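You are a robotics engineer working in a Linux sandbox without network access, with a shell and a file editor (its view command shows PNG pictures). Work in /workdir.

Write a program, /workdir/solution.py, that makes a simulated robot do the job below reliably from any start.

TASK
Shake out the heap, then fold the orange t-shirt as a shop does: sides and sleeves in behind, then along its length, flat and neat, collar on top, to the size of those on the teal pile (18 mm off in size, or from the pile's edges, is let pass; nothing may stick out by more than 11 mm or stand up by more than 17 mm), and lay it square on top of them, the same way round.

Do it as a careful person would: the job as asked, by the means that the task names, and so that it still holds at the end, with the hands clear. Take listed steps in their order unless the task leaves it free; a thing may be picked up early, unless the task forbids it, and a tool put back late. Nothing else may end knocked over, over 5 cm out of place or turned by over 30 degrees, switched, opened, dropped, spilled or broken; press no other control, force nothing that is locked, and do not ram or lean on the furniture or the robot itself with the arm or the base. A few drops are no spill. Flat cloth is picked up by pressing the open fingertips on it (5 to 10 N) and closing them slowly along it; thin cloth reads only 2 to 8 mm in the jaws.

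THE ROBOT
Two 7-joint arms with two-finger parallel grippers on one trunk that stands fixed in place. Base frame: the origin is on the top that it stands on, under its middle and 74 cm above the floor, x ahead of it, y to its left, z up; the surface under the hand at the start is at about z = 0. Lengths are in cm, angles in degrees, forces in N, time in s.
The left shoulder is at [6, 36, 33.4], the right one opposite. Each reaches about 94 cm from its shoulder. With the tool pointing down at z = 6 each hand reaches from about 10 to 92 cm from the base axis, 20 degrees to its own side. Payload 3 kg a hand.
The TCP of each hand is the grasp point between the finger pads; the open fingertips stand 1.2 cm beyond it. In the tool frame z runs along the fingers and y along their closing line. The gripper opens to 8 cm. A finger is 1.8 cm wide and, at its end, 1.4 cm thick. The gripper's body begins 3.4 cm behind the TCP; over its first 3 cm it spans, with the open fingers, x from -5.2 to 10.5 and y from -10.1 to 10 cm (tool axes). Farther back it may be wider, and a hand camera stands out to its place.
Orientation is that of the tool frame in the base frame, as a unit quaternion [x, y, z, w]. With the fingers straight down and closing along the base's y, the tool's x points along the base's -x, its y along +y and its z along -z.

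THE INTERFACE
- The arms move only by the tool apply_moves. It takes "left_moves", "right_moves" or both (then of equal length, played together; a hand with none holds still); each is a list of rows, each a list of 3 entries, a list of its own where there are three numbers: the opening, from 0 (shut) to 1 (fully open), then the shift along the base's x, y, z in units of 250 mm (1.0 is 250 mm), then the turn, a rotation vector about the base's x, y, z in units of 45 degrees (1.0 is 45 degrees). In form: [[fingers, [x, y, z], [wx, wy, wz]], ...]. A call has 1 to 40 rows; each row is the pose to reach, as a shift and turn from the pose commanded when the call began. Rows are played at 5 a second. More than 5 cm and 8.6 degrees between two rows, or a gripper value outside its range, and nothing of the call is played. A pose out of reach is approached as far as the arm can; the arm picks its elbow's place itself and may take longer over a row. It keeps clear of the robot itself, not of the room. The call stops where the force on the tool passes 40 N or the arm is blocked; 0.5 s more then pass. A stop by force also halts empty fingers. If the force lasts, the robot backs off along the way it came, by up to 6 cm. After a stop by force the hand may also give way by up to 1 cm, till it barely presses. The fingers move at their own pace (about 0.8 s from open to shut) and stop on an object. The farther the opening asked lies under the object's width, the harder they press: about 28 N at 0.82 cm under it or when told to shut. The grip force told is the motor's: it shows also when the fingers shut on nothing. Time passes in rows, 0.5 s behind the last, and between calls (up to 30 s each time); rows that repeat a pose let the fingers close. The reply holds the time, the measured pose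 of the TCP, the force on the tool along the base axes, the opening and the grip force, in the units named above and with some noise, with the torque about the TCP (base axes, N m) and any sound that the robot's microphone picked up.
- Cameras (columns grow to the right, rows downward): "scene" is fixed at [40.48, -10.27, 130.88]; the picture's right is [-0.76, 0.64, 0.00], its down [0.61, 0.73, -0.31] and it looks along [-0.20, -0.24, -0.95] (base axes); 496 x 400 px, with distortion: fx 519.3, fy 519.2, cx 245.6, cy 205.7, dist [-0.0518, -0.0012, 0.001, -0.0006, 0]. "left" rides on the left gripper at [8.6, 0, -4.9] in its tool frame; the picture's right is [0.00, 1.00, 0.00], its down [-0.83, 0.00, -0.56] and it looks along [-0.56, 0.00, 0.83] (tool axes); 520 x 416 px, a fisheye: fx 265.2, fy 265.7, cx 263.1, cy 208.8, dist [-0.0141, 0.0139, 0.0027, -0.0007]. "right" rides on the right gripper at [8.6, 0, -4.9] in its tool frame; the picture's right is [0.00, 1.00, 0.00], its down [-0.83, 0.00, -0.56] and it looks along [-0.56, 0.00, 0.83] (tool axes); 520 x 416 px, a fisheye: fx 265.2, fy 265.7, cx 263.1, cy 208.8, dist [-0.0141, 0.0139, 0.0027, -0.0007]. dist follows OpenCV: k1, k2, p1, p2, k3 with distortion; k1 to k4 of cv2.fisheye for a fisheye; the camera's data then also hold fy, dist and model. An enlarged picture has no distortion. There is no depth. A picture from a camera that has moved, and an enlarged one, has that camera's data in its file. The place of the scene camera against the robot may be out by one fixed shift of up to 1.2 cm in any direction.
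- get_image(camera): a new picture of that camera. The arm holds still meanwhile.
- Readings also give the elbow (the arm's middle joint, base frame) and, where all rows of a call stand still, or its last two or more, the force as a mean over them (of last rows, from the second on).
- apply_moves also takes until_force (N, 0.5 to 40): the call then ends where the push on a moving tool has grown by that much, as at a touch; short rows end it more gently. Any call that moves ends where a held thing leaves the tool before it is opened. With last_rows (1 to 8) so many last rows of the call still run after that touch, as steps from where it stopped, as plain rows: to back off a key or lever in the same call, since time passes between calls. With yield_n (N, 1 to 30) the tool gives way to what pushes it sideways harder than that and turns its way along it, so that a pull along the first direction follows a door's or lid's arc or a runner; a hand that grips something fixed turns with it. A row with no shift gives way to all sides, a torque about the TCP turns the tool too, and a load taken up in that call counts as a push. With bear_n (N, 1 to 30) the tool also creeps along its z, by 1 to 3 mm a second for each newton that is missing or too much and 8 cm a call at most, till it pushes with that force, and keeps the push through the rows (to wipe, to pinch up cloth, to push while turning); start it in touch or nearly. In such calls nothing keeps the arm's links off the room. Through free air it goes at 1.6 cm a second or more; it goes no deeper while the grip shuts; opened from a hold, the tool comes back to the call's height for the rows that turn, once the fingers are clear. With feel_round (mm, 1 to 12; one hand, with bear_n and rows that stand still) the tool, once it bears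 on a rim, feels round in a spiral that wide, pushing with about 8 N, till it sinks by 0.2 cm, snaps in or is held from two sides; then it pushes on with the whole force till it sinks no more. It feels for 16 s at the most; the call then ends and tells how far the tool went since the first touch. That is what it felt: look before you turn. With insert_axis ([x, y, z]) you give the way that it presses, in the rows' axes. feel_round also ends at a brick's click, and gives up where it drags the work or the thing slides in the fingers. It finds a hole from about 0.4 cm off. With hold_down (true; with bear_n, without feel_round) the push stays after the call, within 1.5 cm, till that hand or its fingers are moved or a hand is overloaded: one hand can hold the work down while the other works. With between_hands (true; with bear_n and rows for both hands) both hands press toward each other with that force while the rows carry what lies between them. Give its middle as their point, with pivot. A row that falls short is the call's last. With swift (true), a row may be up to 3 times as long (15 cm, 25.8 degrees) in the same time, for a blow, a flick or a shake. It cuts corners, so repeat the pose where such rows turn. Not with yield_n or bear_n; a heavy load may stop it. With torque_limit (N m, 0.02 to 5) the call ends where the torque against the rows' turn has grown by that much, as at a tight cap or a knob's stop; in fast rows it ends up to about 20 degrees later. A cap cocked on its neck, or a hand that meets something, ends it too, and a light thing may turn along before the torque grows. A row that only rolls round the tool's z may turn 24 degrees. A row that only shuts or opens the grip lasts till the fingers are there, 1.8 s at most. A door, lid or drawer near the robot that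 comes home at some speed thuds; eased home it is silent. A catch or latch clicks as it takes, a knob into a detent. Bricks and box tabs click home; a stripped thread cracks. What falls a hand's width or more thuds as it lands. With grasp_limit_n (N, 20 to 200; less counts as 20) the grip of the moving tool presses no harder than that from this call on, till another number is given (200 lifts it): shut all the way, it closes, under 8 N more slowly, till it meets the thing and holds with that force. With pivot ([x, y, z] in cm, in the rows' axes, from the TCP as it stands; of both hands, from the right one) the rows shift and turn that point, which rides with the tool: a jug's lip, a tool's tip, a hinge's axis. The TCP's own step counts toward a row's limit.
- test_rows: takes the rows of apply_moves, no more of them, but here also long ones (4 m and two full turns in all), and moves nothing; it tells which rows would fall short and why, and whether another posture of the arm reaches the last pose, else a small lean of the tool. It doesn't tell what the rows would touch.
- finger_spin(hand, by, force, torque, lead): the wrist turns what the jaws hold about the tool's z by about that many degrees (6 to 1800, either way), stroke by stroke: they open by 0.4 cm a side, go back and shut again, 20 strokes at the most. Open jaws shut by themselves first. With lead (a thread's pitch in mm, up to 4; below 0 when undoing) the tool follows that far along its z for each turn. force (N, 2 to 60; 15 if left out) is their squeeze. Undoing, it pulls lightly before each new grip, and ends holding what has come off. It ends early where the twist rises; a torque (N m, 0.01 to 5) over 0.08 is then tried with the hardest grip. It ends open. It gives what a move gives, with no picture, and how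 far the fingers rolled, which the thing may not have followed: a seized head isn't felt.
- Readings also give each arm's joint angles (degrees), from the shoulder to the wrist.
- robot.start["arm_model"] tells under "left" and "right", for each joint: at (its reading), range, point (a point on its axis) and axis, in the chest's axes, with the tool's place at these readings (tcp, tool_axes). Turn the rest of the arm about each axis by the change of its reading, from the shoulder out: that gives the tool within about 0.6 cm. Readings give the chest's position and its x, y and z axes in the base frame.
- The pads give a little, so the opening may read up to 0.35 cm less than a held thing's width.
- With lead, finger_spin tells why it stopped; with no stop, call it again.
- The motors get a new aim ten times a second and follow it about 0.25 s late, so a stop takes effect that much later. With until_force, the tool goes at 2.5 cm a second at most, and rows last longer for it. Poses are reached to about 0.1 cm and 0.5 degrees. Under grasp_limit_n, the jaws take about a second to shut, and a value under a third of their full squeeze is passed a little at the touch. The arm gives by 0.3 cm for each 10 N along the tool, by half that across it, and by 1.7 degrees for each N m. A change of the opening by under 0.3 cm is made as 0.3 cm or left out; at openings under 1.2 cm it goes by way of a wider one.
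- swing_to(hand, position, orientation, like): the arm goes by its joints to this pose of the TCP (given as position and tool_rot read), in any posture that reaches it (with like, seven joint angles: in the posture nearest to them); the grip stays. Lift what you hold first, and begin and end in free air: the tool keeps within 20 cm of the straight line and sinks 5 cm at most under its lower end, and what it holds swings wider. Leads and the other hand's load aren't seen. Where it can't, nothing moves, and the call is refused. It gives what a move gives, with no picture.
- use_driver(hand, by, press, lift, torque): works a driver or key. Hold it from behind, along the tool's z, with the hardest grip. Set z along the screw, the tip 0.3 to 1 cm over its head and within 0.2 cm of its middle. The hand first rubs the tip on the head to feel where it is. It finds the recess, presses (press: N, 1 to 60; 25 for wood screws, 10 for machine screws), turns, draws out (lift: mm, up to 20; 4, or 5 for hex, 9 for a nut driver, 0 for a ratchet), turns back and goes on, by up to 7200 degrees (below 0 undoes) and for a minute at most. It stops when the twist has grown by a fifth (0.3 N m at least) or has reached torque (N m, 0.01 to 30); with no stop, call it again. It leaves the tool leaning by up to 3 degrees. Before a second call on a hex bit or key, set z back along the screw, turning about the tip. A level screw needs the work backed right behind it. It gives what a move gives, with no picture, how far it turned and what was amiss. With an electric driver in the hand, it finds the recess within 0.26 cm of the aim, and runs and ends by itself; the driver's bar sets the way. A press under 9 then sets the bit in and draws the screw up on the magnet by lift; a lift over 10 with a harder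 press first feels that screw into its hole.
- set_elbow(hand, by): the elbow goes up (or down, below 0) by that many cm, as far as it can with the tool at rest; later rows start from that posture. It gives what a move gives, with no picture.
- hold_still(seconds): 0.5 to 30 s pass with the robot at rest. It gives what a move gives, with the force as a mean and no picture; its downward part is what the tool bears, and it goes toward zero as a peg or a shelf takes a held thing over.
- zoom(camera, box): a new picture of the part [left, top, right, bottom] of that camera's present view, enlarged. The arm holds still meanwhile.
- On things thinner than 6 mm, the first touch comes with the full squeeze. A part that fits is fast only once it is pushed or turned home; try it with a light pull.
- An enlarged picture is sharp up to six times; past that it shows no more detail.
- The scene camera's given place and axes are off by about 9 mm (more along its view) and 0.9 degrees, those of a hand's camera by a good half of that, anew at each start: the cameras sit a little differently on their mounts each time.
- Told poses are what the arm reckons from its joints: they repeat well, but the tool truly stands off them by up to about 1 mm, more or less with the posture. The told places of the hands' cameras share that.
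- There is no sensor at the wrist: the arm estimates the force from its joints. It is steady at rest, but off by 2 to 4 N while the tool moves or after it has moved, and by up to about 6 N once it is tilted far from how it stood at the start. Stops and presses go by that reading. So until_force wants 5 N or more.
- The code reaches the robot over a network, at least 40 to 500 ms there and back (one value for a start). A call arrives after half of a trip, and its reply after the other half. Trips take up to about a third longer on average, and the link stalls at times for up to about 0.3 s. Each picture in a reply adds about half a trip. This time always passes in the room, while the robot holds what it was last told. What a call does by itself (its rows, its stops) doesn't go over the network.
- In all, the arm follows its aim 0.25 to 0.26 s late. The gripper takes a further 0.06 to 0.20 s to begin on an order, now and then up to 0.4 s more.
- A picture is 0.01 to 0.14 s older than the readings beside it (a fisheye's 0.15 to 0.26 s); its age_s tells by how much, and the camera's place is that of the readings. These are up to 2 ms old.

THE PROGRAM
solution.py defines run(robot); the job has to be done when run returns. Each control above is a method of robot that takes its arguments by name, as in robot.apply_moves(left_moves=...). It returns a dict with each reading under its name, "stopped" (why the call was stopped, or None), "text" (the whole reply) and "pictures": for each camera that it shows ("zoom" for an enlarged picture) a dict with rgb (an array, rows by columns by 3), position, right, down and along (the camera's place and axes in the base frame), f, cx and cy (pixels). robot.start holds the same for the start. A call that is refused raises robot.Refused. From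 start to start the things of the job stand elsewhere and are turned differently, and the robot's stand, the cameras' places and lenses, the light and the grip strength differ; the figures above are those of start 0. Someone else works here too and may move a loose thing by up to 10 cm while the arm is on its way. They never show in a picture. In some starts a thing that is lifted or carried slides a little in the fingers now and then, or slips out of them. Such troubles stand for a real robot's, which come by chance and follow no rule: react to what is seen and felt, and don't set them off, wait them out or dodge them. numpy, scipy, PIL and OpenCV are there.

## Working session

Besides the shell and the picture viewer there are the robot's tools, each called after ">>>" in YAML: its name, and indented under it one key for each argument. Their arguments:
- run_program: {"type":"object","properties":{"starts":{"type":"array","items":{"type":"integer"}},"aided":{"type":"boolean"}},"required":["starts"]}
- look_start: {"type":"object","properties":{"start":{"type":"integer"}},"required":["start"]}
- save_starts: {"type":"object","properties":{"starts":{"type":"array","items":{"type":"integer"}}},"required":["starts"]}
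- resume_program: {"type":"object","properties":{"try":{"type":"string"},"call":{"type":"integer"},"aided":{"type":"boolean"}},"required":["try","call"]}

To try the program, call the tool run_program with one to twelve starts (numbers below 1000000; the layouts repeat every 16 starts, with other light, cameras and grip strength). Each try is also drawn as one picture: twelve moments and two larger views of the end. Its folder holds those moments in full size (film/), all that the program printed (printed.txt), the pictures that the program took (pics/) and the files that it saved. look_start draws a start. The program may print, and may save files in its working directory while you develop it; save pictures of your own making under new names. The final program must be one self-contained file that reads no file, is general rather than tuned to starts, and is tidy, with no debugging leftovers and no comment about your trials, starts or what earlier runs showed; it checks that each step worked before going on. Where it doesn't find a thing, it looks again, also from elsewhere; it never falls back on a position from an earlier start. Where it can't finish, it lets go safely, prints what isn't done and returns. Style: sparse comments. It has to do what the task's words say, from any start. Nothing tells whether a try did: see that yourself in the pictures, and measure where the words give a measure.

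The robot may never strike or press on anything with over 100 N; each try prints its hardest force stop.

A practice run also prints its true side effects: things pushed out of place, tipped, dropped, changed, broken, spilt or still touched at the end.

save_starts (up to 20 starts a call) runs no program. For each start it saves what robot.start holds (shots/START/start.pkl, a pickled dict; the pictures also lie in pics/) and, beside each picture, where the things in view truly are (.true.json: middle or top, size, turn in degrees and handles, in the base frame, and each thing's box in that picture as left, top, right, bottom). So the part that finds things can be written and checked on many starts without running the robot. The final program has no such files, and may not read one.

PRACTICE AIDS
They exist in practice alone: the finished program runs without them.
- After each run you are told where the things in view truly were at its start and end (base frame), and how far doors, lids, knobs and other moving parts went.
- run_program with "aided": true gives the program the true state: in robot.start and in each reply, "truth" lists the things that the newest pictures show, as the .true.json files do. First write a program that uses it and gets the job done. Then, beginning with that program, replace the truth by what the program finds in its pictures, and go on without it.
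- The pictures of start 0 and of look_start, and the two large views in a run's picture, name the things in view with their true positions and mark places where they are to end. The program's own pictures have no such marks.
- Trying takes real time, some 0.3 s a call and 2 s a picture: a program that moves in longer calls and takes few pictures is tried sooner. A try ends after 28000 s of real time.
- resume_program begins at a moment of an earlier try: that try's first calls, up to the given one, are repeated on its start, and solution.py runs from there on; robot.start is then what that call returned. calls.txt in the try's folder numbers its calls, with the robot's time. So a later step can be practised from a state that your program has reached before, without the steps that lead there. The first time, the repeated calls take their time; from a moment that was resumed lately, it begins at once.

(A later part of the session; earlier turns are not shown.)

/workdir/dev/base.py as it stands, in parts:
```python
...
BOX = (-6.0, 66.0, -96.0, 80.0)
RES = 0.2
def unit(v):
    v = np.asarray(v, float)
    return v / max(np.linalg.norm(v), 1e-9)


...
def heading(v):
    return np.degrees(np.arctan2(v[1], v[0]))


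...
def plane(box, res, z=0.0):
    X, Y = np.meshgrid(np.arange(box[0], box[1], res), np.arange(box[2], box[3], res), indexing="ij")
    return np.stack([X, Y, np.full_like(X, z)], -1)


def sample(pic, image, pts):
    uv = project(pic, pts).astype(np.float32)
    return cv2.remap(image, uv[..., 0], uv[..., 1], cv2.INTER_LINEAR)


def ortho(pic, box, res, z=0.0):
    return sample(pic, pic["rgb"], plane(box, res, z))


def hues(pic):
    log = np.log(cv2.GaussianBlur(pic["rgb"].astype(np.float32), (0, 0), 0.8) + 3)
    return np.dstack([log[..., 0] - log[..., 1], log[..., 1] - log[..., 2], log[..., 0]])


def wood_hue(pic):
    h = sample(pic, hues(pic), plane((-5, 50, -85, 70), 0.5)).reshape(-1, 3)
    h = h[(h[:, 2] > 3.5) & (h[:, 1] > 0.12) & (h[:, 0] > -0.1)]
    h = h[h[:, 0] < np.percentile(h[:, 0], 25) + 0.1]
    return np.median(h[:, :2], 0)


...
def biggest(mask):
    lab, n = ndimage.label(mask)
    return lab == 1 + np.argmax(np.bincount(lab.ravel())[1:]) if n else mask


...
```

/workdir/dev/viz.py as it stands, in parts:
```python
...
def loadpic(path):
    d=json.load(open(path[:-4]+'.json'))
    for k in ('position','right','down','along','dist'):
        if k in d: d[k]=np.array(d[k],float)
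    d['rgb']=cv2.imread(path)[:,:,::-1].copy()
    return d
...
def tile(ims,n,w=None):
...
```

View /workdir/pics/a.png

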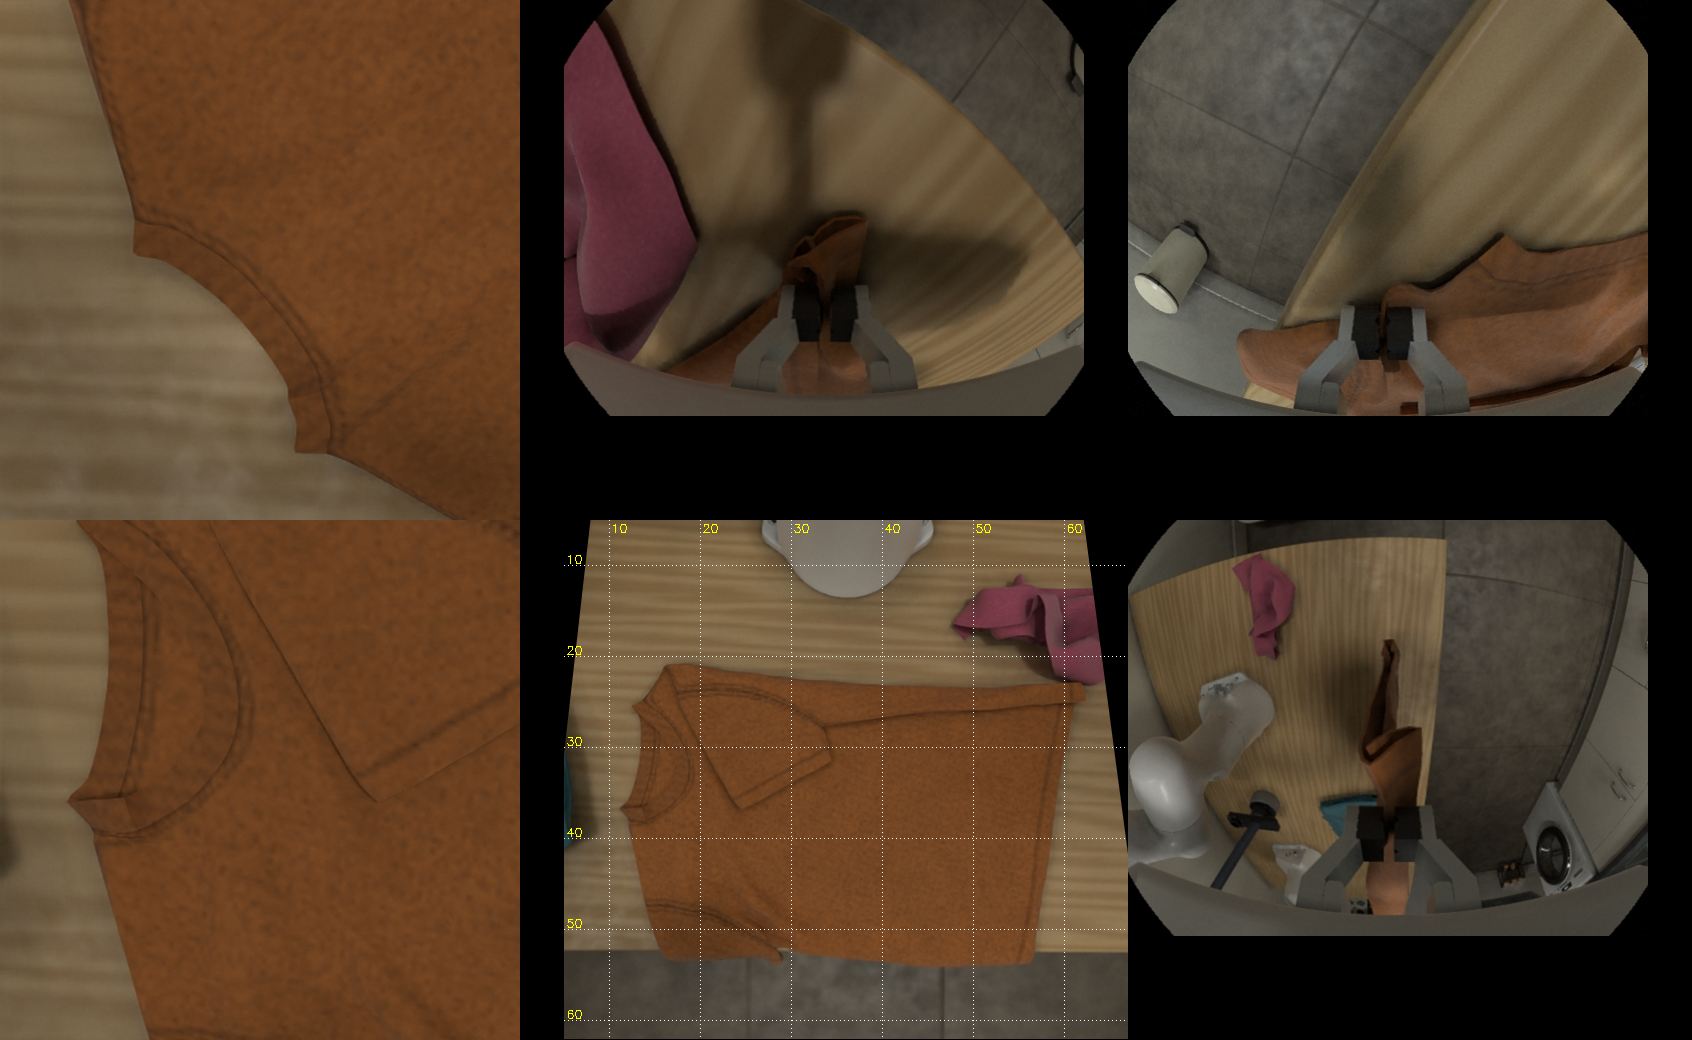

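```bash
cd /workdir; cat > dev/shape.py <<'E'


# ---------------------------------------------------------------- the shirt's cut
# u runs across the shirt from its middle, v down it from the line of the neck points.
HALF_CUT = np.array([[0, 1.3], [3, 1.0], [5.65, 0], [6.8, 1.0], [16, 4.5], [27.3, 11.5], [21.5, 21], [17.4, 19.6], [16.6, 47.4], [0, 47.4]])
CUT = np.vstack([HALF_CUT, HALF_CUT[-2:0:-1] * [-1, 1]])
LENGTH = 47.4
SLEEVE, HEM = HALF_CUT[5], HALF_CUT[8]


def cut_distance():
    grid = np.zeros((1400, 1400), np.uint8)
    cv2.fillPoly(grid, [np.round((CUT[:, ::-1] + [45, 70]) * 10).astype(np.int32)], 1)
    return ((ndimage.distance_transform_edt(1 - grid) - ndimage.distance_transform_edt(grid)) / 10).astype(np.float32)


CUT_DISTANCE = cut_distance()


def across(v):
    return np.array([-v[1], v[0]])


def toward(angle):
    return np.array([np.cos(np.radians(angle)), np.sin(np.radians(angle))])


class Lie:
    """The cut laid on the table, perhaps with one straight fold; the part with the neck stays in place."""

    def __init__(self, q):
        self.q = np.array(q, float)
        self.down = toward(q[2])
        self.side = across(self.down)
        self.axes = np.array([self.side * q[3], self.down * q[3] + self.side * q[4]])
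        self.origin = self.q[:2] - np.array([0, LENGTH / 2]) @ self.axes
        self.fold = (toward(q[5]), q[6] + toward(q[5]) @ self.q[:2]) if len(q) > 5 else None
        self.miss = 1.0

    def depth(self, xy):
        return xy @ self.fold[0] - self.fold[1] if self.fold else np.full(np.shape(xy)[:-1], 99.0)

    def mirror(self, xy):
        return xy - 2 * self.depth(xy)[..., None] * self.fold[0]

    def unfolded(self, uv):
        return self.origin + np.asarray(uv, float) @ self.axes

    def place(self, uv):
        xy = self.unfolded(uv)
        return np.where(self.depth(xy)[..., None] < 0, self.mirror(xy), xy) if self.fold else xy

    def cut(self, xy):
        return (np.asarray(xy, float) - self.origin) @ np.linalg.inv(self.axes)

    def layer(self, xy):
        return ndimage.map_coordinates(CUT_DISTANCE, ((self.cut(xy).reshape(-1, 2) + [70, 45]) * 10).T, order=1, mode="nearest")

    def outside(self, xy):
        if not self.fold:
            return self.layer(xy)
        return np.maximum(np.minimum(self.layer(xy), self.layer(self.mirror(xy))), -self.depth(xy))


def fit_lie(view, folded):
    """The lie whose outline best matches the shirt's; `miss` is the share of area that differs."""
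    pts = view.xy[view.shirt]
    near = ndimage.distance_transform_edt(~view.shirt) * RES < 14
    known = (view.shirt | view.table) & near

    def cells(k):
        keep = known[::k, ::k]
        return view.xy[::k, ::k][keep], view.shirt[::k, ::k][keep].astype(float), (k * RES) ** 2

    def errors(q, grid, soft):
        xy, seen, area = grid
        lie = Lie(q)
        e = (np.clip(0.5 - lie.outside(xy) / soft, 0, 1) - seen) * np.sqrt(area)
        return np.r_[e, (q[3] - 1) * 120, q[4] * 60]

    coarse, fine = cells(10), cells(3)
    mid = pts.mean(0)
    inner = plane((-28, 28, 0, LENGTH), 2.0)[..., :2].reshape(-1, 2)
    inner = inner[Lie([LENGTH / 2, 0, 0, 1, 0]).layer(inner[:, ::-1]) < 0]
    guesses = []
    if not folded:
        guesses = [[*(mid + s), a, 1, 0] for a in range(0, 360, 15) for s in ([0, 0], [5, 0])]
    else:
        hull = cv2.approxPolyDP(cv2.convexHull(pts.astype(np.float32)), 1.5, True)[:, 0]
        edges = sorted(zip(hull, np.roll(hull, -1, 0)), key=lambda e: -np.linalg.norm(e[0] - e[1]))
        for a, b in edges[:3]:
            t = unit(b - a)
            n = across(t) * np.sign(across(t) @ (mid - a))
            for angle in range(0, 360, 12):
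                for gap in range(-6, 22, 4):
                    q = np.array([*(a + n * gap), angle, 1, 0, heading(n), -gap])
                    q[:2] += t * ((mid - Lie(q).place(inner).mean(0)) @ t)
                    if Lie(q).depth(Lie(q).origin) > -3:
                        guesses.append(q)
    guesses.sort(key=lambda q: np.sum(errors(q, coarse, 4) ** 2))
    scale = np.array([1, 1, 3, 0.03, 0.03, 3, 1])[:len(guesses[0])]

    def refine(q, grid, soft):
        q = np.array(q, float)
        r = optimize.least_squares(lambda d: errors(q + (d - 1) * scale, grid, soft), np.ones(len(q)), diff_step=0.03, max_nfev=25)
        return r.cost, q + (r.x - 1) * scale

    _, q = min((refine(q, coarse, 4) for q in guesses[:12]), key=lambda r: r[0])
    lie = Lie(refine(q, fine, 1.2)[1])
    lie.miss = np.mean((lie.outside(fine[0]) < 0) != (fine[1] > 0)) / np.mean(fine[1])
    return lie


class View:
    """Pictures laid onto a level plane and sorted into shirt, pile, table and unknown."""

    def __init__(self, shots, z=0.4):
        P = plane(BOX, RES, z)
        self.xy = P[..., :2]
        best = np.full(P.shape[:2], np.inf)
        hue = np.zeros(P.shape, np.float32)
        for pic, wood in shots:
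            h = sample(pic, hues(pic), P)
            far = np.linalg.norm(P - pic["position"], axis=2) ** 2 / pic["position"][2] / pic["f"]
            h[..., :2] -= wood
            use = (sample(pic, np.ones(pic["rgb"].shape[:2], np.float32), P) > 0.999) & (h[..., 2] > 2.3)
            far = np.where((h[..., 1] < -0.13) & (h[..., 0] > -0.3), far * 100, far)
            use &= far < best
            hue[use], best[use] = h[use], far[use]
        seen = np.isfinite(best)
        warm = seen & (hue[..., 1] > -0.1)
        self.shirt = ndimage.binary_fill_holes(biggest(ndimage.binary_opening(warm & (hue[..., 0] > 0.15), iterations=2)))
        self.table = warm & (np.abs(hue[..., 0]) < 0.15) & ~self.shirt
        self.pile = ndimage.binary_fill_holes(biggest(ndimage.binary_opening(seen & (hue[..., 0] < -0.3), iterations=2)))
E
cat >> dev/viz.py <<'E'
def load_code(*names):
    ns={}
    for n in names: exec(open(f'/workdir/dev/{n}.py').read(),ns)
    import types; return types.SimpleNamespace(**ns)
def draw_lie(S,im,lie,box,res,col=(0,255,0)):
    C=S.CUT; pts=np.vstack([np.linspace(a,b,20) for a,b in zip(C,np.roll(C,-1,0))])
    xy=lie.place(pts); px=np.c_[(xy[:,1]-box[2])/res,(xy[:,0]-box[0])/res]
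    cv2.polylines(im,[np.round(px).astype(np.int32)],True,col,1)
    return im
E
python3 - <<'E'
import sys,time; sys.path.insert(0,'/workdir/dev')
from viz import *
S=load_code('base','shape')
ims=[]
for f in ['009_start0','009_start6','009_start9','010_start6']:
    p=loadpic([x for x in sorted(glob.glob(f'runs/{f}/pics/*left.png'))][-1])
    t=time.time(); v=S.View([(p,S.wood_hue(p))]); t1=time.time()
    a=S.fit_lie(v,True); b=S.fit_lie(v,False)
    print(f,np.round(a.q,2),round(a.miss,3),round(b.miss,3),round(t1-t,2),round(time.time()-t1,2))
    box=(0,66,-2,74); im=ortho(p,box,0.16)[:,:,::-1].copy()
    ims.append(draw_lie(S,im,a,box,0.16))
ims.append(cv2.resize((v.shirt*255+v.table*120+v.pile*60).astype(np.uint8)[:,400:],(475,413)))
cv2.imwrite('pics/a.png',tile(ims,3))
E
```

```text
009_start0 [ 2.7780e+01  3.3790e+01  1.3478e+02  9.9000e-01  3.0000e-02 -1.9100e+00
 -7.4200e+00] 0.055 0.238 0.18 1.67
009_start6 [ 27.88  37.64 124.56   0.99   0.   -12.5   -6.77] 0.052 0.262 0.17 1.46
009_start9 [ 2.5510e+01  2.9820e+01  1.3579e+02  9.9000e-01  5.0000e-02  2.6100e+00
 -5.7000e+00] 0.083 0.288 0.15 1.87
010_start6 [ 3.527e+01  3.515e+01  8.036e+01  9.900e-01 -1.000e-02 -2.890e+00
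 -1.271e+01] 0.026 0.114 0.16 1.65
```

View /workdir/pics/a.png

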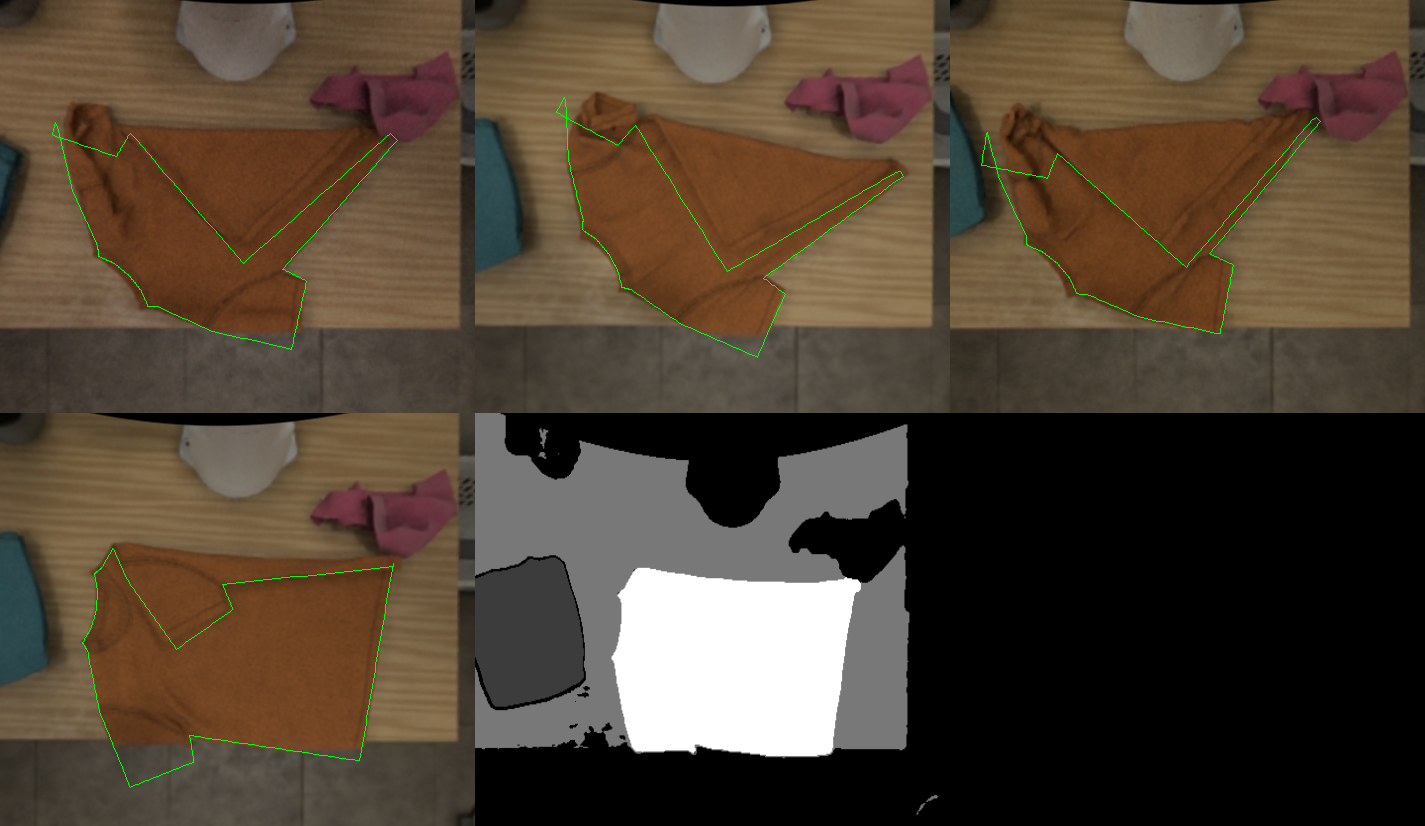

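```bash
cd /workdir; ls; ls runs; cat dev/base.py
```

```text
dev
pics
runs
shots
solution.py
start0
002_start1
003_start0
004_start0
005_start0
006_start0
007_start15
007_start3
007_start6
007_start9
008_start0
008_start13
008_start15
008_start3
008_start6
008_start9
009_start0
009_start3
009_start6
009_start9
010_start6
import numpy as np
import cv2
from scipy import ndimage, optimize
from scipy.spatial.transform import Rotation as Rot

HANDS = ("left", "right")
OTHER = {"left": "right", "right": "left"}
SIDE = {"left": 1, "right": -1}
SHOULDER = {"left": np.array([6.0, 36.0, 33.4]), "right": np.array([6.0, -36.0, 33.4])}
DOWN = Rot.from_quat([0, 1, 0, 0])
TIP = 1.24
WRIST_NEAR, WRIST_FAR = 25.0, 69.5
BOX = (-6.0, 66.0, -96.0, 80.0)
RES = 0.2


def unit(v):
    v = np.asarray(v, float)
    return v / max(np.linalg.norm(v), 1e-9)


def at(xy, z):
    return np.array([xy[0], xy[1], z], float)


def heading(v):
    return np.degrees(np.arctan2(v[1], v[0]))


def tool(yaw=0.0, lean=0.0):
    """Fingers down, closing across `yaw`; a positive lean swings them toward the camera's side."""
    return Rot.from_euler("z", yaw, degrees=True) * Rot.from_euler("y", lean, degrees=True) * DOWN


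def wrist_gap(hand, pos, rot):
    axis = rot.apply([0, 0, 1])
    v = SHOULDER[hand] - (pos - 20.7 * axis)
    along = np.sum(v * axis, -1)
    return np.hypot(np.sqrt(np.maximum(np.sum(v * v, -1) - along**2, 0)) - 8.8, along)


def eased(hand, pos, rot):
    """The least lean toward or away from the shoulder that keeps the wrist in reach."""
    gap = wrist_gap(hand, pos, rot)
    if WRIST_NEAR <= gap <= WRIST_FAR:
        return rot
    out = pos - SHOULDER[hand]
    axis = unit([out[1], -out[0], 0]) * (1 if gap > WRIST_FAR else -1)
    turns = Rot.from_rotvec(np.arange(0, 80, 0.5)[:, None] * axis, degrees=True) * rot
    gaps = wrist_gap(hand, pos, turns)
    return turns[int(np.argmin(np.maximum(0, np.maximum(gaps - WRIST_FAR, WRIST_NEAR - gaps))))]


class Arms:
    def __init__(self, robot):
        self.robot = robot
        self.last = robot.start
        self.pos, self.rot, self.aim = {}, {}, {}
        self.sync()
        self.grip = {h: min(1.0, robot.start[h + "_opening"] / 8) * (robot.start[h + "_grip_force"] < 5) for h in HANDS}

    def sync(self, hands=HANDS):
        for h in hands:
            self.pos[h] = np.array(self.last[h + "_position"], float)
            self.rot[h] = Rot.from_quat(self.last[h + "_tool_rot"])
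            t = self.rot[h] * DOWN.inv()
            yaw, lean, _ = t.as_euler("ZYX", degrees=True)
            low = -150 if h == "left" else -60
            self.aim.setdefault(h, np.array([(yaw - low + 90) % 360 + low - 90, lean]))

    def play(self, paths, **kw):
        n = max(len(p) for p in paths.values())
        paths = {h: list(p) + [p[-1]] * (n - len(p)) for h, p in paths.items()}
        for i in range(0, n, 40):
            args = {}
            for h, path in paths.items():
                args[h + "_moves"] = [[float(g), ((p - self.pos[h]) / 25).tolist(),
                                       ((r * self.rot[h].inv()).as_rotvec(degrees=True) / 45).tolist()]
                                      for p, r, g in path[i:i + 40]]
            self.last = self.robot.apply_moves(**args, **kw)
            for h, path in paths.items():
                p, r, g = path[i:i + 40][-1]
                self.pos[h], self.rot[h], self.grip[h] = np.array(p, float), r, g
            if self.last["stopped"] or "out of reach" in self.last["text"]:
                self.sync(paths)
                say(self.last, "SHORT", True)
                return False
        return True

    def plan(self, ways, step, turn):
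        """ways: for each hand equally many (position, (yaw, lean), grip); None keeps a value."""
        state = {h: (self.pos[h], self.aim[h], self.grip[h]) for h in ways}
        off = {h: (self.rot[h] * eased(h, self.pos[h], tool(*self.aim[h])).inv()).as_rotvec() for h in ways}
        rows = {h: [] for h in ways}
        for k in range(len(next(iter(ways.values())))):
            legs = {}
            for h in ways:
                new = (list(ways[h][k]) + [None, None])[:3]
                new = [a if b is None else np.array(b, float) for a, b in zip(state[h], new)]
                legs[h], state[h] = (state[h], new), new

            def pose(h, t):
                (p0, a0, _), (p1, a1, g) = legs[h]
                p = p0 + (p1 - p0) * t
                return p, Rot.from_rotvec(off[h] * (1 - t) * (k == 0)) * eased(h, p, tool(*(a0 + (a1 - a0) * t))), float(g)

            ts = np.linspace(0, 1, 33)
            cost = np.full(32, 1e-6)
            for h in ways:
                fine = [pose(h, t) for t in ts]
                cost = np.maximum(cost, [max(np.linalg.norm(b[0] - a[0]) / step, np.degrees((b[1] * a[1].inv()).magnitude()) / turn)
                                         for a, b in zip(fine, fine[1:])])
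            total = np.r_[0, np.cumsum(cost)]
            n = int(np.ceil(total[-1]))
            for t in np.interp(np.arange(1, n + 1) / n * total[-1], total, ts):
                for h in ways:
                    rows[h].append(pose(h, t))
        return rows, {h: state[h][1] for h in ways}

    def go(self, step=4.5, turn=7.5, **ways):
        rows, aim = self.plan(ways, step, turn)
        self.aim.update(aim)
        return self.play(rows, **({"swift": True} if step > 5 or turn > 8.6 else {}))

    def pinch(self, hands, force=7, rows=4):
        paths = {h: [(self.pos[h], self.rot[h], self.grip[h])] * 2 +
                 [(self.pos[h], self.rot[h], self.grip[h] * (1 - k / rows)) for k in range(1, rows + 1)] for h in hands}
        self.play(paths, bear_n=force)
        self.sync(hands)


def project(pic, pts):
    d = np.asarray(pts, float) - pic["position"]
    x, y, z = d @ pic["right"], d @ pic["down"], d @ pic["along"]
    k = pic.get("dist")
    if pic.get("model") == "fisheye":
        r = np.hypot(x, y) + 1e-9
        t = np.arctan2(r, z)
        s = t * (1 + k[0] * t**2 + k[1] * t**4 + k[2] * t**6 + k[3] * t**8) / r
        u, v, bad = x * s, y * s, t > 1.05
    else:
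        bad = z < 1e-3
        z = np.where(bad, 1, z)
        u, v = x / z, y / z
    return np.where(bad[..., None], -1e4, np.stack([pic["f"] * u + pic["cx"], pic.get("fy", pic["f"]) * v + pic["cy"]], -1))


def plane(box, res, z=0.0):
    X, Y = np.meshgrid(np.arange(box[0], box[1], res), np.arange(box[2], box[3], res), indexing="ij")
    return np.stack([X, Y, np.full_like(X, z)], -1)


def sample(pic, image, pts):
    uv = project(pic, pts).astype(np.float32)
    return cv2.remap(image, uv[..., 0], uv[..., 1], cv2.INTER_LINEAR)


def ortho(pic, box, res, z=0.0):
    return sample(pic, pic["rgb"], plane(box, res, z))


def hues(pic):
    log = np.log(cv2.GaussianBlur(pic["rgb"].astype(np.float32), (0, 0), 0.8) + 3)
    return np.dstack([log[..., 0] - log[..., 1], log[..., 1] - log[..., 2], log[..., 0]])


def wood_hue(pic):
    h = sample(pic, hues(pic), plane((-5, 50, -85, 70), 0.5)).reshape(-1, 3)
    h = h[(h[:, 2] > 3.5) & (h[:, 1] > 0.12) & (h[:, 0] > -0.1)]
    h = h[h[:, 0] < np.percentile(h[:, 0], 25) + 0.1]
    return np.median(h[:, :2], 0)


def orange(pic, wood):
    h = hues(pic)
    return np.where((h[..., 1] > wood[1] - 0.08) & (h[..., 2] > 2.3), h[..., 0] - wood[0], 0).astype(np.float32)


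def biggest(mask):
    lab, n = ndimage.label(mask)
    return lab == 1 + np.argmax(np.bincount(lab.ravel())[1:]) if n else mask


def zoom_on(robot, hand, pic, xy, half, z=0.5):
    uv = project(pic, np.array([[xy[0] + a, xy[1] + b, z] for a in (-half, half) for b in (-half, half)]))
    h, w = pic["rgb"].shape[:2]
    lo, hi = np.maximum(uv.min(0), 0), np.minimum(uv.max(0), [w - 1, h - 1])
    return robot.zoom(camera=hand, box=[int(v) for v in (*lo, *hi)])["pictures"]["zoom"]
```

```bash
cd /workdir; cat dev/shape.py; cat dev/dbg.py; cat dev/common.py
```

```text
# ---------------------------------------------------------------- the shirt's cut
# u runs across the shirt from its middle, v down it from the line of the neck points.
HALF_CUT = np.array([[0, 1.3], [3, 1.0], [5.65, 0], [6.8, 1.0], [16, 4.5], [27.3, 11.5], [21.5, 21], [17.4, 19.6], [16.6, 47.4], [0, 47.4]])
CUT = np.vstack([HALF_CUT, HALF_CUT[-2:0:-1] * [-1, 1]])
LENGTH = 47.4
SLEEVE, HEM = HALF_CUT[5], HALF_CUT[8]


def cut_distance():
    grid = np.zeros((1400, 1400), np.uint8)
    cv2.fillPoly(grid, [np.round((CUT[:, ::-1] + [45, 70]) * 10).astype(np.int32)], 1)
    return ((ndimage.distance_transform_edt(1 - grid) - ndimage.distance_transform_edt(grid)) / 10).astype(np.float32)


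CUT_DISTANCE = cut_distance()


def across(v):
    return np.array([-v[1], v[0]])


def toward(angle):
    return np.array([np.cos(np.radians(angle)), np.sin(np.radians(angle))])


class Lie:
    """The cut laid on the table, perhaps with one straight fold; the part with the neck stays in place."""

    def __init__(self, q):
        self.q = np.array(q, float)
        self.down = toward(q[2])
        self.side = across(self.down)
        self.axes = np.array([self.side * q[3], self.down * q[3] + self.side * q[4]])
        self.origin = self.q[:2] - np.array([0, LENGTH / 2]) @ self.axes
        self.fold = (toward(q[5]), q[6] + toward(q[5]) @ self.q[:2]) if len(q) > 5 else None
        self.miss = 1.0

    def depth(self, xy):
        return xy @ self.fold[0] - self.fold[1] if self.fold else np.full(np.shape(xy)[:-1], 99.0)

    def mirror(self, xy):
        return xy - 2 * self.depth(xy)[..., None] * self.fold[0]

    def unfolded(self, uv):
        return self.origin + np.asarray(uv, float) @ self.axes

    def place(self, uv):
        xy = self.unfolded(uv)
        return np.where(self.depth(xy)[..., None] < 0, self.mirror(xy), xy) if self.fold else xy

    def cut(self, xy):
        return (np.asarray(xy, float) - self.origin) @ np.linalg.inv(self.axes)

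    def layer(self, xy):
        return ndimage.map_coordinates(CUT_DISTANCE, ((self.cut(xy).reshape(-1, 2) + [70, 45]) * 10).T, order=1, mode="nearest")

    def outside(self, xy):
        if not self.fold:
            return self.layer(xy)
        return np.maximum(np.minimum(self.layer(xy), self.layer(self.mirror(xy))), -self.depth(xy))


def fit_lie(view, folded):
    """The lie whose outline best matches the shirt's; `miss` is the share of area that differs."""
    pts = view.xy[view.shirt]
    near = ndimage.distance_transform_edt(~view.shirt) * RES < 14
    known = (view.shirt | view.table) & near

    def cells(k):
        keep = known[::k, ::k]
        return view.xy[::k, ::k][keep], view.shirt[::k, ::k][keep].astype(float), (k * RES) ** 2

    def errors(q, grid, soft):
        xy, seen, area = grid
        lie = Lie(q)
        e = (np.clip(0.5 - lie.outside(xy) / soft, 0, 1) - seen) * np.sqrt(area)
        return np.r_[e, (q[3] - 1) * 120, q[4] * 60]

    coarse, fine = cells(10), cells(3)
    mid = pts.mean(0)
    inner = plane((-28, 28, 0, LENGTH), 2.0)[..., :2].reshape(-1, 2)
    inner = inner[Lie([LENGTH / 2, 0, 0, 1, 0]).layer(inner[:, ::-1]) < 0]
    guesses = []
    if not folded:
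        guesses = [[*(mid + s), a, 1, 0] for a in range(0, 360, 15) for s in ([0, 0], [5, 0])]
    else:
        hull = cv2.approxPolyDP(cv2.convexHull(pts.astype(np.float32)), 1.5, True)[:, 0]
        edges = sorted(zip(hull, np.roll(hull, -1, 0)), key=lambda e: -np.linalg.norm(e[0] - e[1]))
        for a, b in edges[:3]:
            t = unit(b - a)
            n = across(t) * np.sign(across(t) @ (mid - a))
            for angle in range(0, 360, 12):
                for gap in range(-6, 22, 4):
                    q = np.array([*(a + n * gap), angle, 1, 0, heading(n), -gap])
                    q[:2] += t * ((mid - Lie(q).place(inner).mean(0)) @ t)
                    if Lie(q).depth(Lie(q).origin) > -3:
                        guesses.append(q)
    guesses.sort(key=lambda q: np.sum(errors(q, coarse, 4) ** 2))
    scale = np.array([1, 1, 3, 0.03, 0.03, 3, 1])[:len(guesses[0])]

    def refine(q, grid, soft):
        q = np.array(q, float)
        r = optimize.least_squares(lambda d: errors(q + (d - 1) * scale, grid, soft), np.ones(len(q)), diff_step=0.03, max_nfev=25)
        return r.cost, q + (r.x - 1) * scale

    _, q = min((refine(q, coarse, 4) for q in guesses[:12]), key=lambda r: r[0])
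    lie = Lie(refine(q, fine, 1.2)[1])
    lie.miss = np.mean((lie.outside(fine[0]) < 0) != (fine[1] > 0)) / np.mean(fine[1])
    return lie


class View:
    """Pictures laid onto a level plane and sorted into shirt, pile, table and unknown."""

    def __init__(self, shots, z=0.4):
        P = plane(BOX, RES, z)
        self.xy = P[..., :2]
        best = np.full(P.shape[:2], np.inf)
        hue = np.zeros(P.shape, np.float32)
        for pic, wood in shots:
            h = sample(pic, hues(pic), P)
            far = np.linalg.norm(P - pic["position"], axis=2) ** 2 / pic["position"][2] / pic["f"]
            h[..., :2] -= wood
            use = (sample(pic, np.ones(pic["rgb"].shape[:2], np.float32), P) > 0.999) & (h[..., 2] > 2.3)
            far = np.where((h[..., 1] < -0.13) & (h[..., 0] > -0.3), far * 100, far)
            use &= far < best
            hue[use], best[use] = h[use], far[use]
        seen = np.isfinite(best)
        warm = seen & (hue[..., 1] > -0.1)
        self.shirt = ndimage.binary_fill_holes(biggest(ndimage.binary_opening(warm & (hue[..., 0] > 0.15), iterations=2)))
        self.table = warm & (np.abs(hue[..., 0]) < 0.15) & ~self.shirt
        self.pile = ndimage.binary_fill_holes(biggest(ndimage.binary_opening(seen & (hue[..., 0] < -0.3), iterations=2)))

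import pickle, time
T0 = time.time()
LOG = open("log.txt", "w")
def log(*a):
    print(*[np.round(x, 1).tolist() if isinstance(x, np.ndarray) else round(float(x), 2) if isinstance(x, (float, np.floating)) else x for x in a], file=LOG, flush=True)
def say(r, tag="", loud=False):
    extra = [l for l in r["text"].split("\n") if not l.startswith(("left_", "right_", "time_s", "chest", "left joints", "right joints"))]
    log(tag, "real %.0f sim %.1f" % (time.time() - T0, r["time_s"]), "L", np.array(r["left_position"]), r["left_opening"], r["left_force"][2], "R", np.array(r["right_position"]), r["right_opening"], r["right_force"][2], r["stopped"] or "", extra or "")
    if loud: log("    joints", r["left_joint angles"], r["right_joint angles"])
def truth(r, show=True):
    for t in r.get("truth", []) if not isinstance(r.get("truth"), dict) else r["truth"].get("things", []):
        if "orange" in t["name"]:
            c = np.array(t["own_corners"] + [t["neck"]])
            if show: log("   truth", c, "open", t["lies_open"], "top", t["top_z"])
            return t
def variant(robot, n):
    return int(round(robot.start["left_position"][0] * 100)) % n

def shake(A, hands, amp=(0, 0, 6), n=2):
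    amp = np.array(amp, float)
    A.play({h: [(A.pos[h] + amp * s, A.rot[h], 0) for s in [-1, 1] * n + [0]] for h in hands}, swift=True)

def shot(A, h):
    r = A.robot.get_image(camera=h)
    A.truth = truth(r)
    return r["pictures"][h]

def flat_points(pic, wood, z=0.5):
    P = plane(BOX, RES, z)
    m = sample(pic, orange(pic, wood), P) > 0.15
    m = biggest(ndimage.binary_opening(m, iterations=2))
    return P[m][:, :2]

def hang_length(pic, wood, pos):
    v = unit((pos - pic["position"])[:2]); u = np.array([-v[1], v[0], 0])
    S, Z = np.meshgrid(np.arange(-25, 25, RES), np.arange(0, pos[2], RES))
    P = at(pos, 0) + S[..., None] * u + Z[..., None] * np.array([0, 0, 1])
    m = biggest(ndimage.binary_opening(sample(pic, orange(pic, wood), P) > 0.15, iterations=2))
    return pos[2] - Z[m].min()
```

```bash
cd /workdir; cat dev/exp1.py; cat dev/exp2.py; cat dev/fake.py; cat dev/viz.py
```

```text
def shake(A, hands, amp=(0, 0, 6), n=2):
    amp = np.array(amp, float)
    A.play({h: [(A.pos[h] + amp * s, A.rot[h], 0) for s in [-1, 1] * n + [0]] for h in hands}, swift=True)

def shot(A, h):
    r = A.robot.get_image(camera=h)
    A.truth = truth(r)
    return r["pictures"][h]

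def flat_points(pic, wood, z=0.5):
    P = plane(BOX, RES, z)
    m = sample(pic, orange(pic, wood), P) > 0.15
    m = biggest(ndimage.binary_opening(m, iterations=2))
    return P[m][:, :2]

def hang_length(pic, wood, pos):
    v = unit((pos - pic["position"])[:2]); u = np.array([-v[1], v[0], 0])
    S, Z = np.meshgrid(np.arange(-25, 25, RES), np.arange(0, pos[2], RES))
    P = at(pos, 0) + S[..., None] * u + Z[..., None] * np.array([0, 0, 1])
    m = biggest(ndimage.binary_opening(sample(pic, orange(pic, wood), P) > 0.15, iterations=2))
    return pos[2] - Z[m].min()

def run(robot):
    A = Arms(robot)
    A.go(left=[([42, 55, 45], (0, 15))], right=[([36, -45, 35], (0, 20))])
    pics = {h: shot(A, h) for h in HANDS}
    wood = {h: wood_hue(pics[h]) for h in HANDS}
    pts = flat_points(pics["right"], wood["right"])
    c = pts.mean(0)
    d = unit([1, 0.55]); tip = pts[np.argmax(pts @ d)]
    q = tip - 1.2 * d
    log("tip", tip)
    A.go(right=[(at(q + 3 * d, 12), (heading(d), 10), 0.5), (at(q, 4),), (at(q, 2),)])
    A.pinch(["right"]); say(A.last, "pinch")
    h = "right"
    for it in range(3):
        o = OTHER[h]; s = SIDE[o]
        y0 = 36 if h == "right" else 16
        hold = np.array([38, y0 - 14 * s, 70.0])
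        watch = ([40, y0 + 30 * s, 42], (-90 * s, -38), 1)
        A.go(**{h: [(at(A.pos[h] * 0.5 + hold * 0.5 if it else A.pos[h] + [4, 0, 0], 62), (45 * -SIDE[h], 0)), (hold, (90 * s, 0))],
                o: [(A.pos[o] + [0, 5 * s, 15 * (it > 0)],), watch]})
        shake(A, [h]); say(A.last, "lifted")
        L = hang_length(shot(A, o), wood[o], A.pos[h]); log("length", L)
        A.go(**{h: [([38, y0, L + 3],), ([38, y0 - 30 * s, max(L - 24, 12)],)]}); say(A.last, "tail")
        A.go(**{o: [([38, y0 + 4 * s, 22], (-90 * s, 0), 0.6)]})
        pts = flat_points(shot(A, o), wood[o])
        far = pts[pts[:, 1] * s > (pts[:, 1] * s).max() - 1.0].mean(0)
        near = pts[np.linalg.norm(pts - far, axis=1) < 5].mean(0)
        q = far + 1.5 * unit(near - far)
        log("tip", far, q)
        A.go(**{o: [(at(q, 5),), (at(q, 2),)]})
        A.pinch([o]); say(A.last, "pinch")
        shot(A, o)
        if L > 48 or it == 2: break
        A.go(**{h: [(None, None, 1)]})
        h = o
    span = L + 1
    A.go(left=[([40, 40, 40], (-90, 0)), ([40, 30 + span / 2, 45],)], right=[([40, 5, 40], (90, 0)), ([40, 30 - span / 2, 45],)]); say(A.last, "stretch", True)
    shake(A, HANDS)
    shot(A, "left")
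    A.go(left=[([54, 64, 30],), ([27, 64, 5],)], right=[([54, 64 - span, 30],), ([20, 64 - span, 5],)]); say(A.last, "laid", True)
    A.go(left=[(None, None, 0.6)], right=[(None, None, 0.6)])
    A.go(left=[(A.pos["left"] + [3, 0, 15],), ([42, 38, 50], (0, 20), 1)], right=[(A.pos["right"] + [0, 0, 15],), ([35, -25, 35], (30, 0), 1)]); say(A.last, "look")
    shot(A, "left")
def run(robot):
    A = Arms(robot)
    pic = shot(A, "left")
    zoom_on(robot, "left", pic, (40, 21), 10)
    A.go(left=[([30, 62, 20], (-59, 0), 0.4), ([28.2, 63.5, 5],), ([28.2, 63.5, 1.9],)], right=[([45, 22, 20], (121, 0), 0.4), ([49, 28, 5],), ([49, 28, 1.9],)]); say(A.last, "down", True)
    A.pinch(HANDS, rows=1); say(A.last, "pinch")
    shot(A, "left"); shot(A, "right")
    span = np.linalg.norm((A.pos["left"] - A.pos["right"])[:2])
    A.go(left=[([42, 56, 48], (-90, 0))], right=[([42, 56 - span, 48], (90, 0))]); say(A.last, "up")
    shake(A, HANDS, (0, 0, 4)); say(A.last, "shake")
    shot(A, "left")
    A.go(left=[([58, 58, 38],), ([26, 58, 5],), ([24, 58, 3],)], right=[([58, 58 - span, 38],), ([26, 58 - span, 5],), ([22, 58 - span, 3],)]); say(A.last, "laid", True)
    A.go(left=[(None, None, 0.4)], right=[(None, None, 0.4)])
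    A.go(left=[(A.pos["left"] + [3, 0, 15],), ([44, 33, 48], (0, 22), 1)], right=[(A.pos["right"] + [0, 0, 15],), ([35, -25, 35], (30, 0), 1)]); say(A.last, "look")
    pic = shot(A, "left")
    zoom_on(robot, "left", pic, (34, 35), 27)
    zoom_on(robot, "left", pic, (37, 20), 10)
"""Dry run of solution.py against a stub that only checks row limits and reach."""
import sys, pickle, runpy, numpy as np, os
from scipy.spatial.transform import Rotation as Rot
class Fake:
    class Refused(Exception): pass
    def __init__(s, n=0):
        s.start = pickle.load(open(f'/workdir/shots/{n}/start.pkl','rb')); s.r = dict(s.start); s.t=0
    def apply_moves(s, **kw):
        r = dict(s.r); k = 3 if kw.get('swift') else 1
        for h in ('left','right'):
            rows = kw.get(h+'_moves')
            if not rows: continue
            assert len(rows) <= 40
            p=np.zeros(3); q=Rot.identity()
            for g,d,w in rows:
                d=np.array(d)*25; w=Rot.from_rotvec(np.array(w)*45,degrees=True)
                assert 0<=g<=1 and np.linalg.norm(d-p)<=5*k and np.degrees((w*q.inv()).magnitude())<=8.6*k, (h,np.linalg.norm(d-p),np.degrees((w*q.inv()).magnitude()))
                p,q=d,w
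            r[h+'_position']=(np.array(r[h+'_position'])+p).tolist(); r[h+'_tool_rot']=(q*Rot.from_quat(r[h+'_tool_rot'])).as_quat().tolist(); r[h+'_opening']=max(g*8,0.4)
            n=len(rows)
        r['time_s']+=n*0.2+0.8; s.r=r
        return r
    def get_image(s, camera): return s.r
    def hold_still(s, seconds): return s.r
import sys; sys.path.insert(0,'/workdir/dev')
import numpy as np, cv2, json, pickle, glob, os
from base import project, ortho
def loadpic(path):
    d=json.load(open(path[:-4]+'.json'))
    for k in ('position','right','down','along','dist'):
        if k in d: d[k]=np.array(d[k],float)
    d['rgb']=cv2.imread(path)[:,:,::-1].copy()
    return d
def grid(im,box,res,step=10):
    im=np.ascontiguousarray(im[:,:,::-1])
    for x in range(int(np.ceil(box[0]/step))*step,int(box[1]),step):
        r=int(round((x-box[0])/res)); im[r,::4]=(255,255,255); cv2.putText(im,str(x),(2,r-2),0,0.4,(0,255,255),1)
    for y in range(int(np.ceil(box[2]/step))*step,int(box[3]),step):
        c=int(round((y-box[2])/res)); im[::4,c]=(255,255,255); cv2.putText(im,str(y),(c+2,12),0,0.4,(0,255,255),1)
    return im
def tile(ims,n,w=None):
    if w: ims=[cv2.resize(i,(w,int(i.shape[0]*w/i.shape[1])),interpolation=cv2.INTER_AREA) for i in ims]
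    H=max(i.shape[0] for i in ims); W=max(i.shape[1] for i in ims)
    out=np.zeros((H*((len(ims)+n-1)//n),W*min(n,len(ims)),3),np.uint8)
    for k,i in enumerate(ims):
        if i.ndim==2: i=np.dstack([i]*3)
        out[k//n*H:k//n*H+i.shape[0],k%n*W:k%n*W+i.shape[1]]=i
    return out
def load_code(*names):
    ns={}
    for n in names: exec(open(f'/workdir/dev/{n}.py').read(),ns)
    import types; return types.SimpleNamespace(**ns)
def draw_lie(S,im,lie,box,res,col=(0,255,0)):
    C=S.CUT; pts=np.vstack([np.linspace(a,b,20) for a,b in zip(C,np.roll(C,-1,0))])
    xy=lie.place(pts); px=np.c_[(xy[:,1]-box[2])/res,(xy[:,0]-box[0])/res]
    cv2.polylines(im,[np.round(px).astype(np.int32)],True,col,1)
    return im
```

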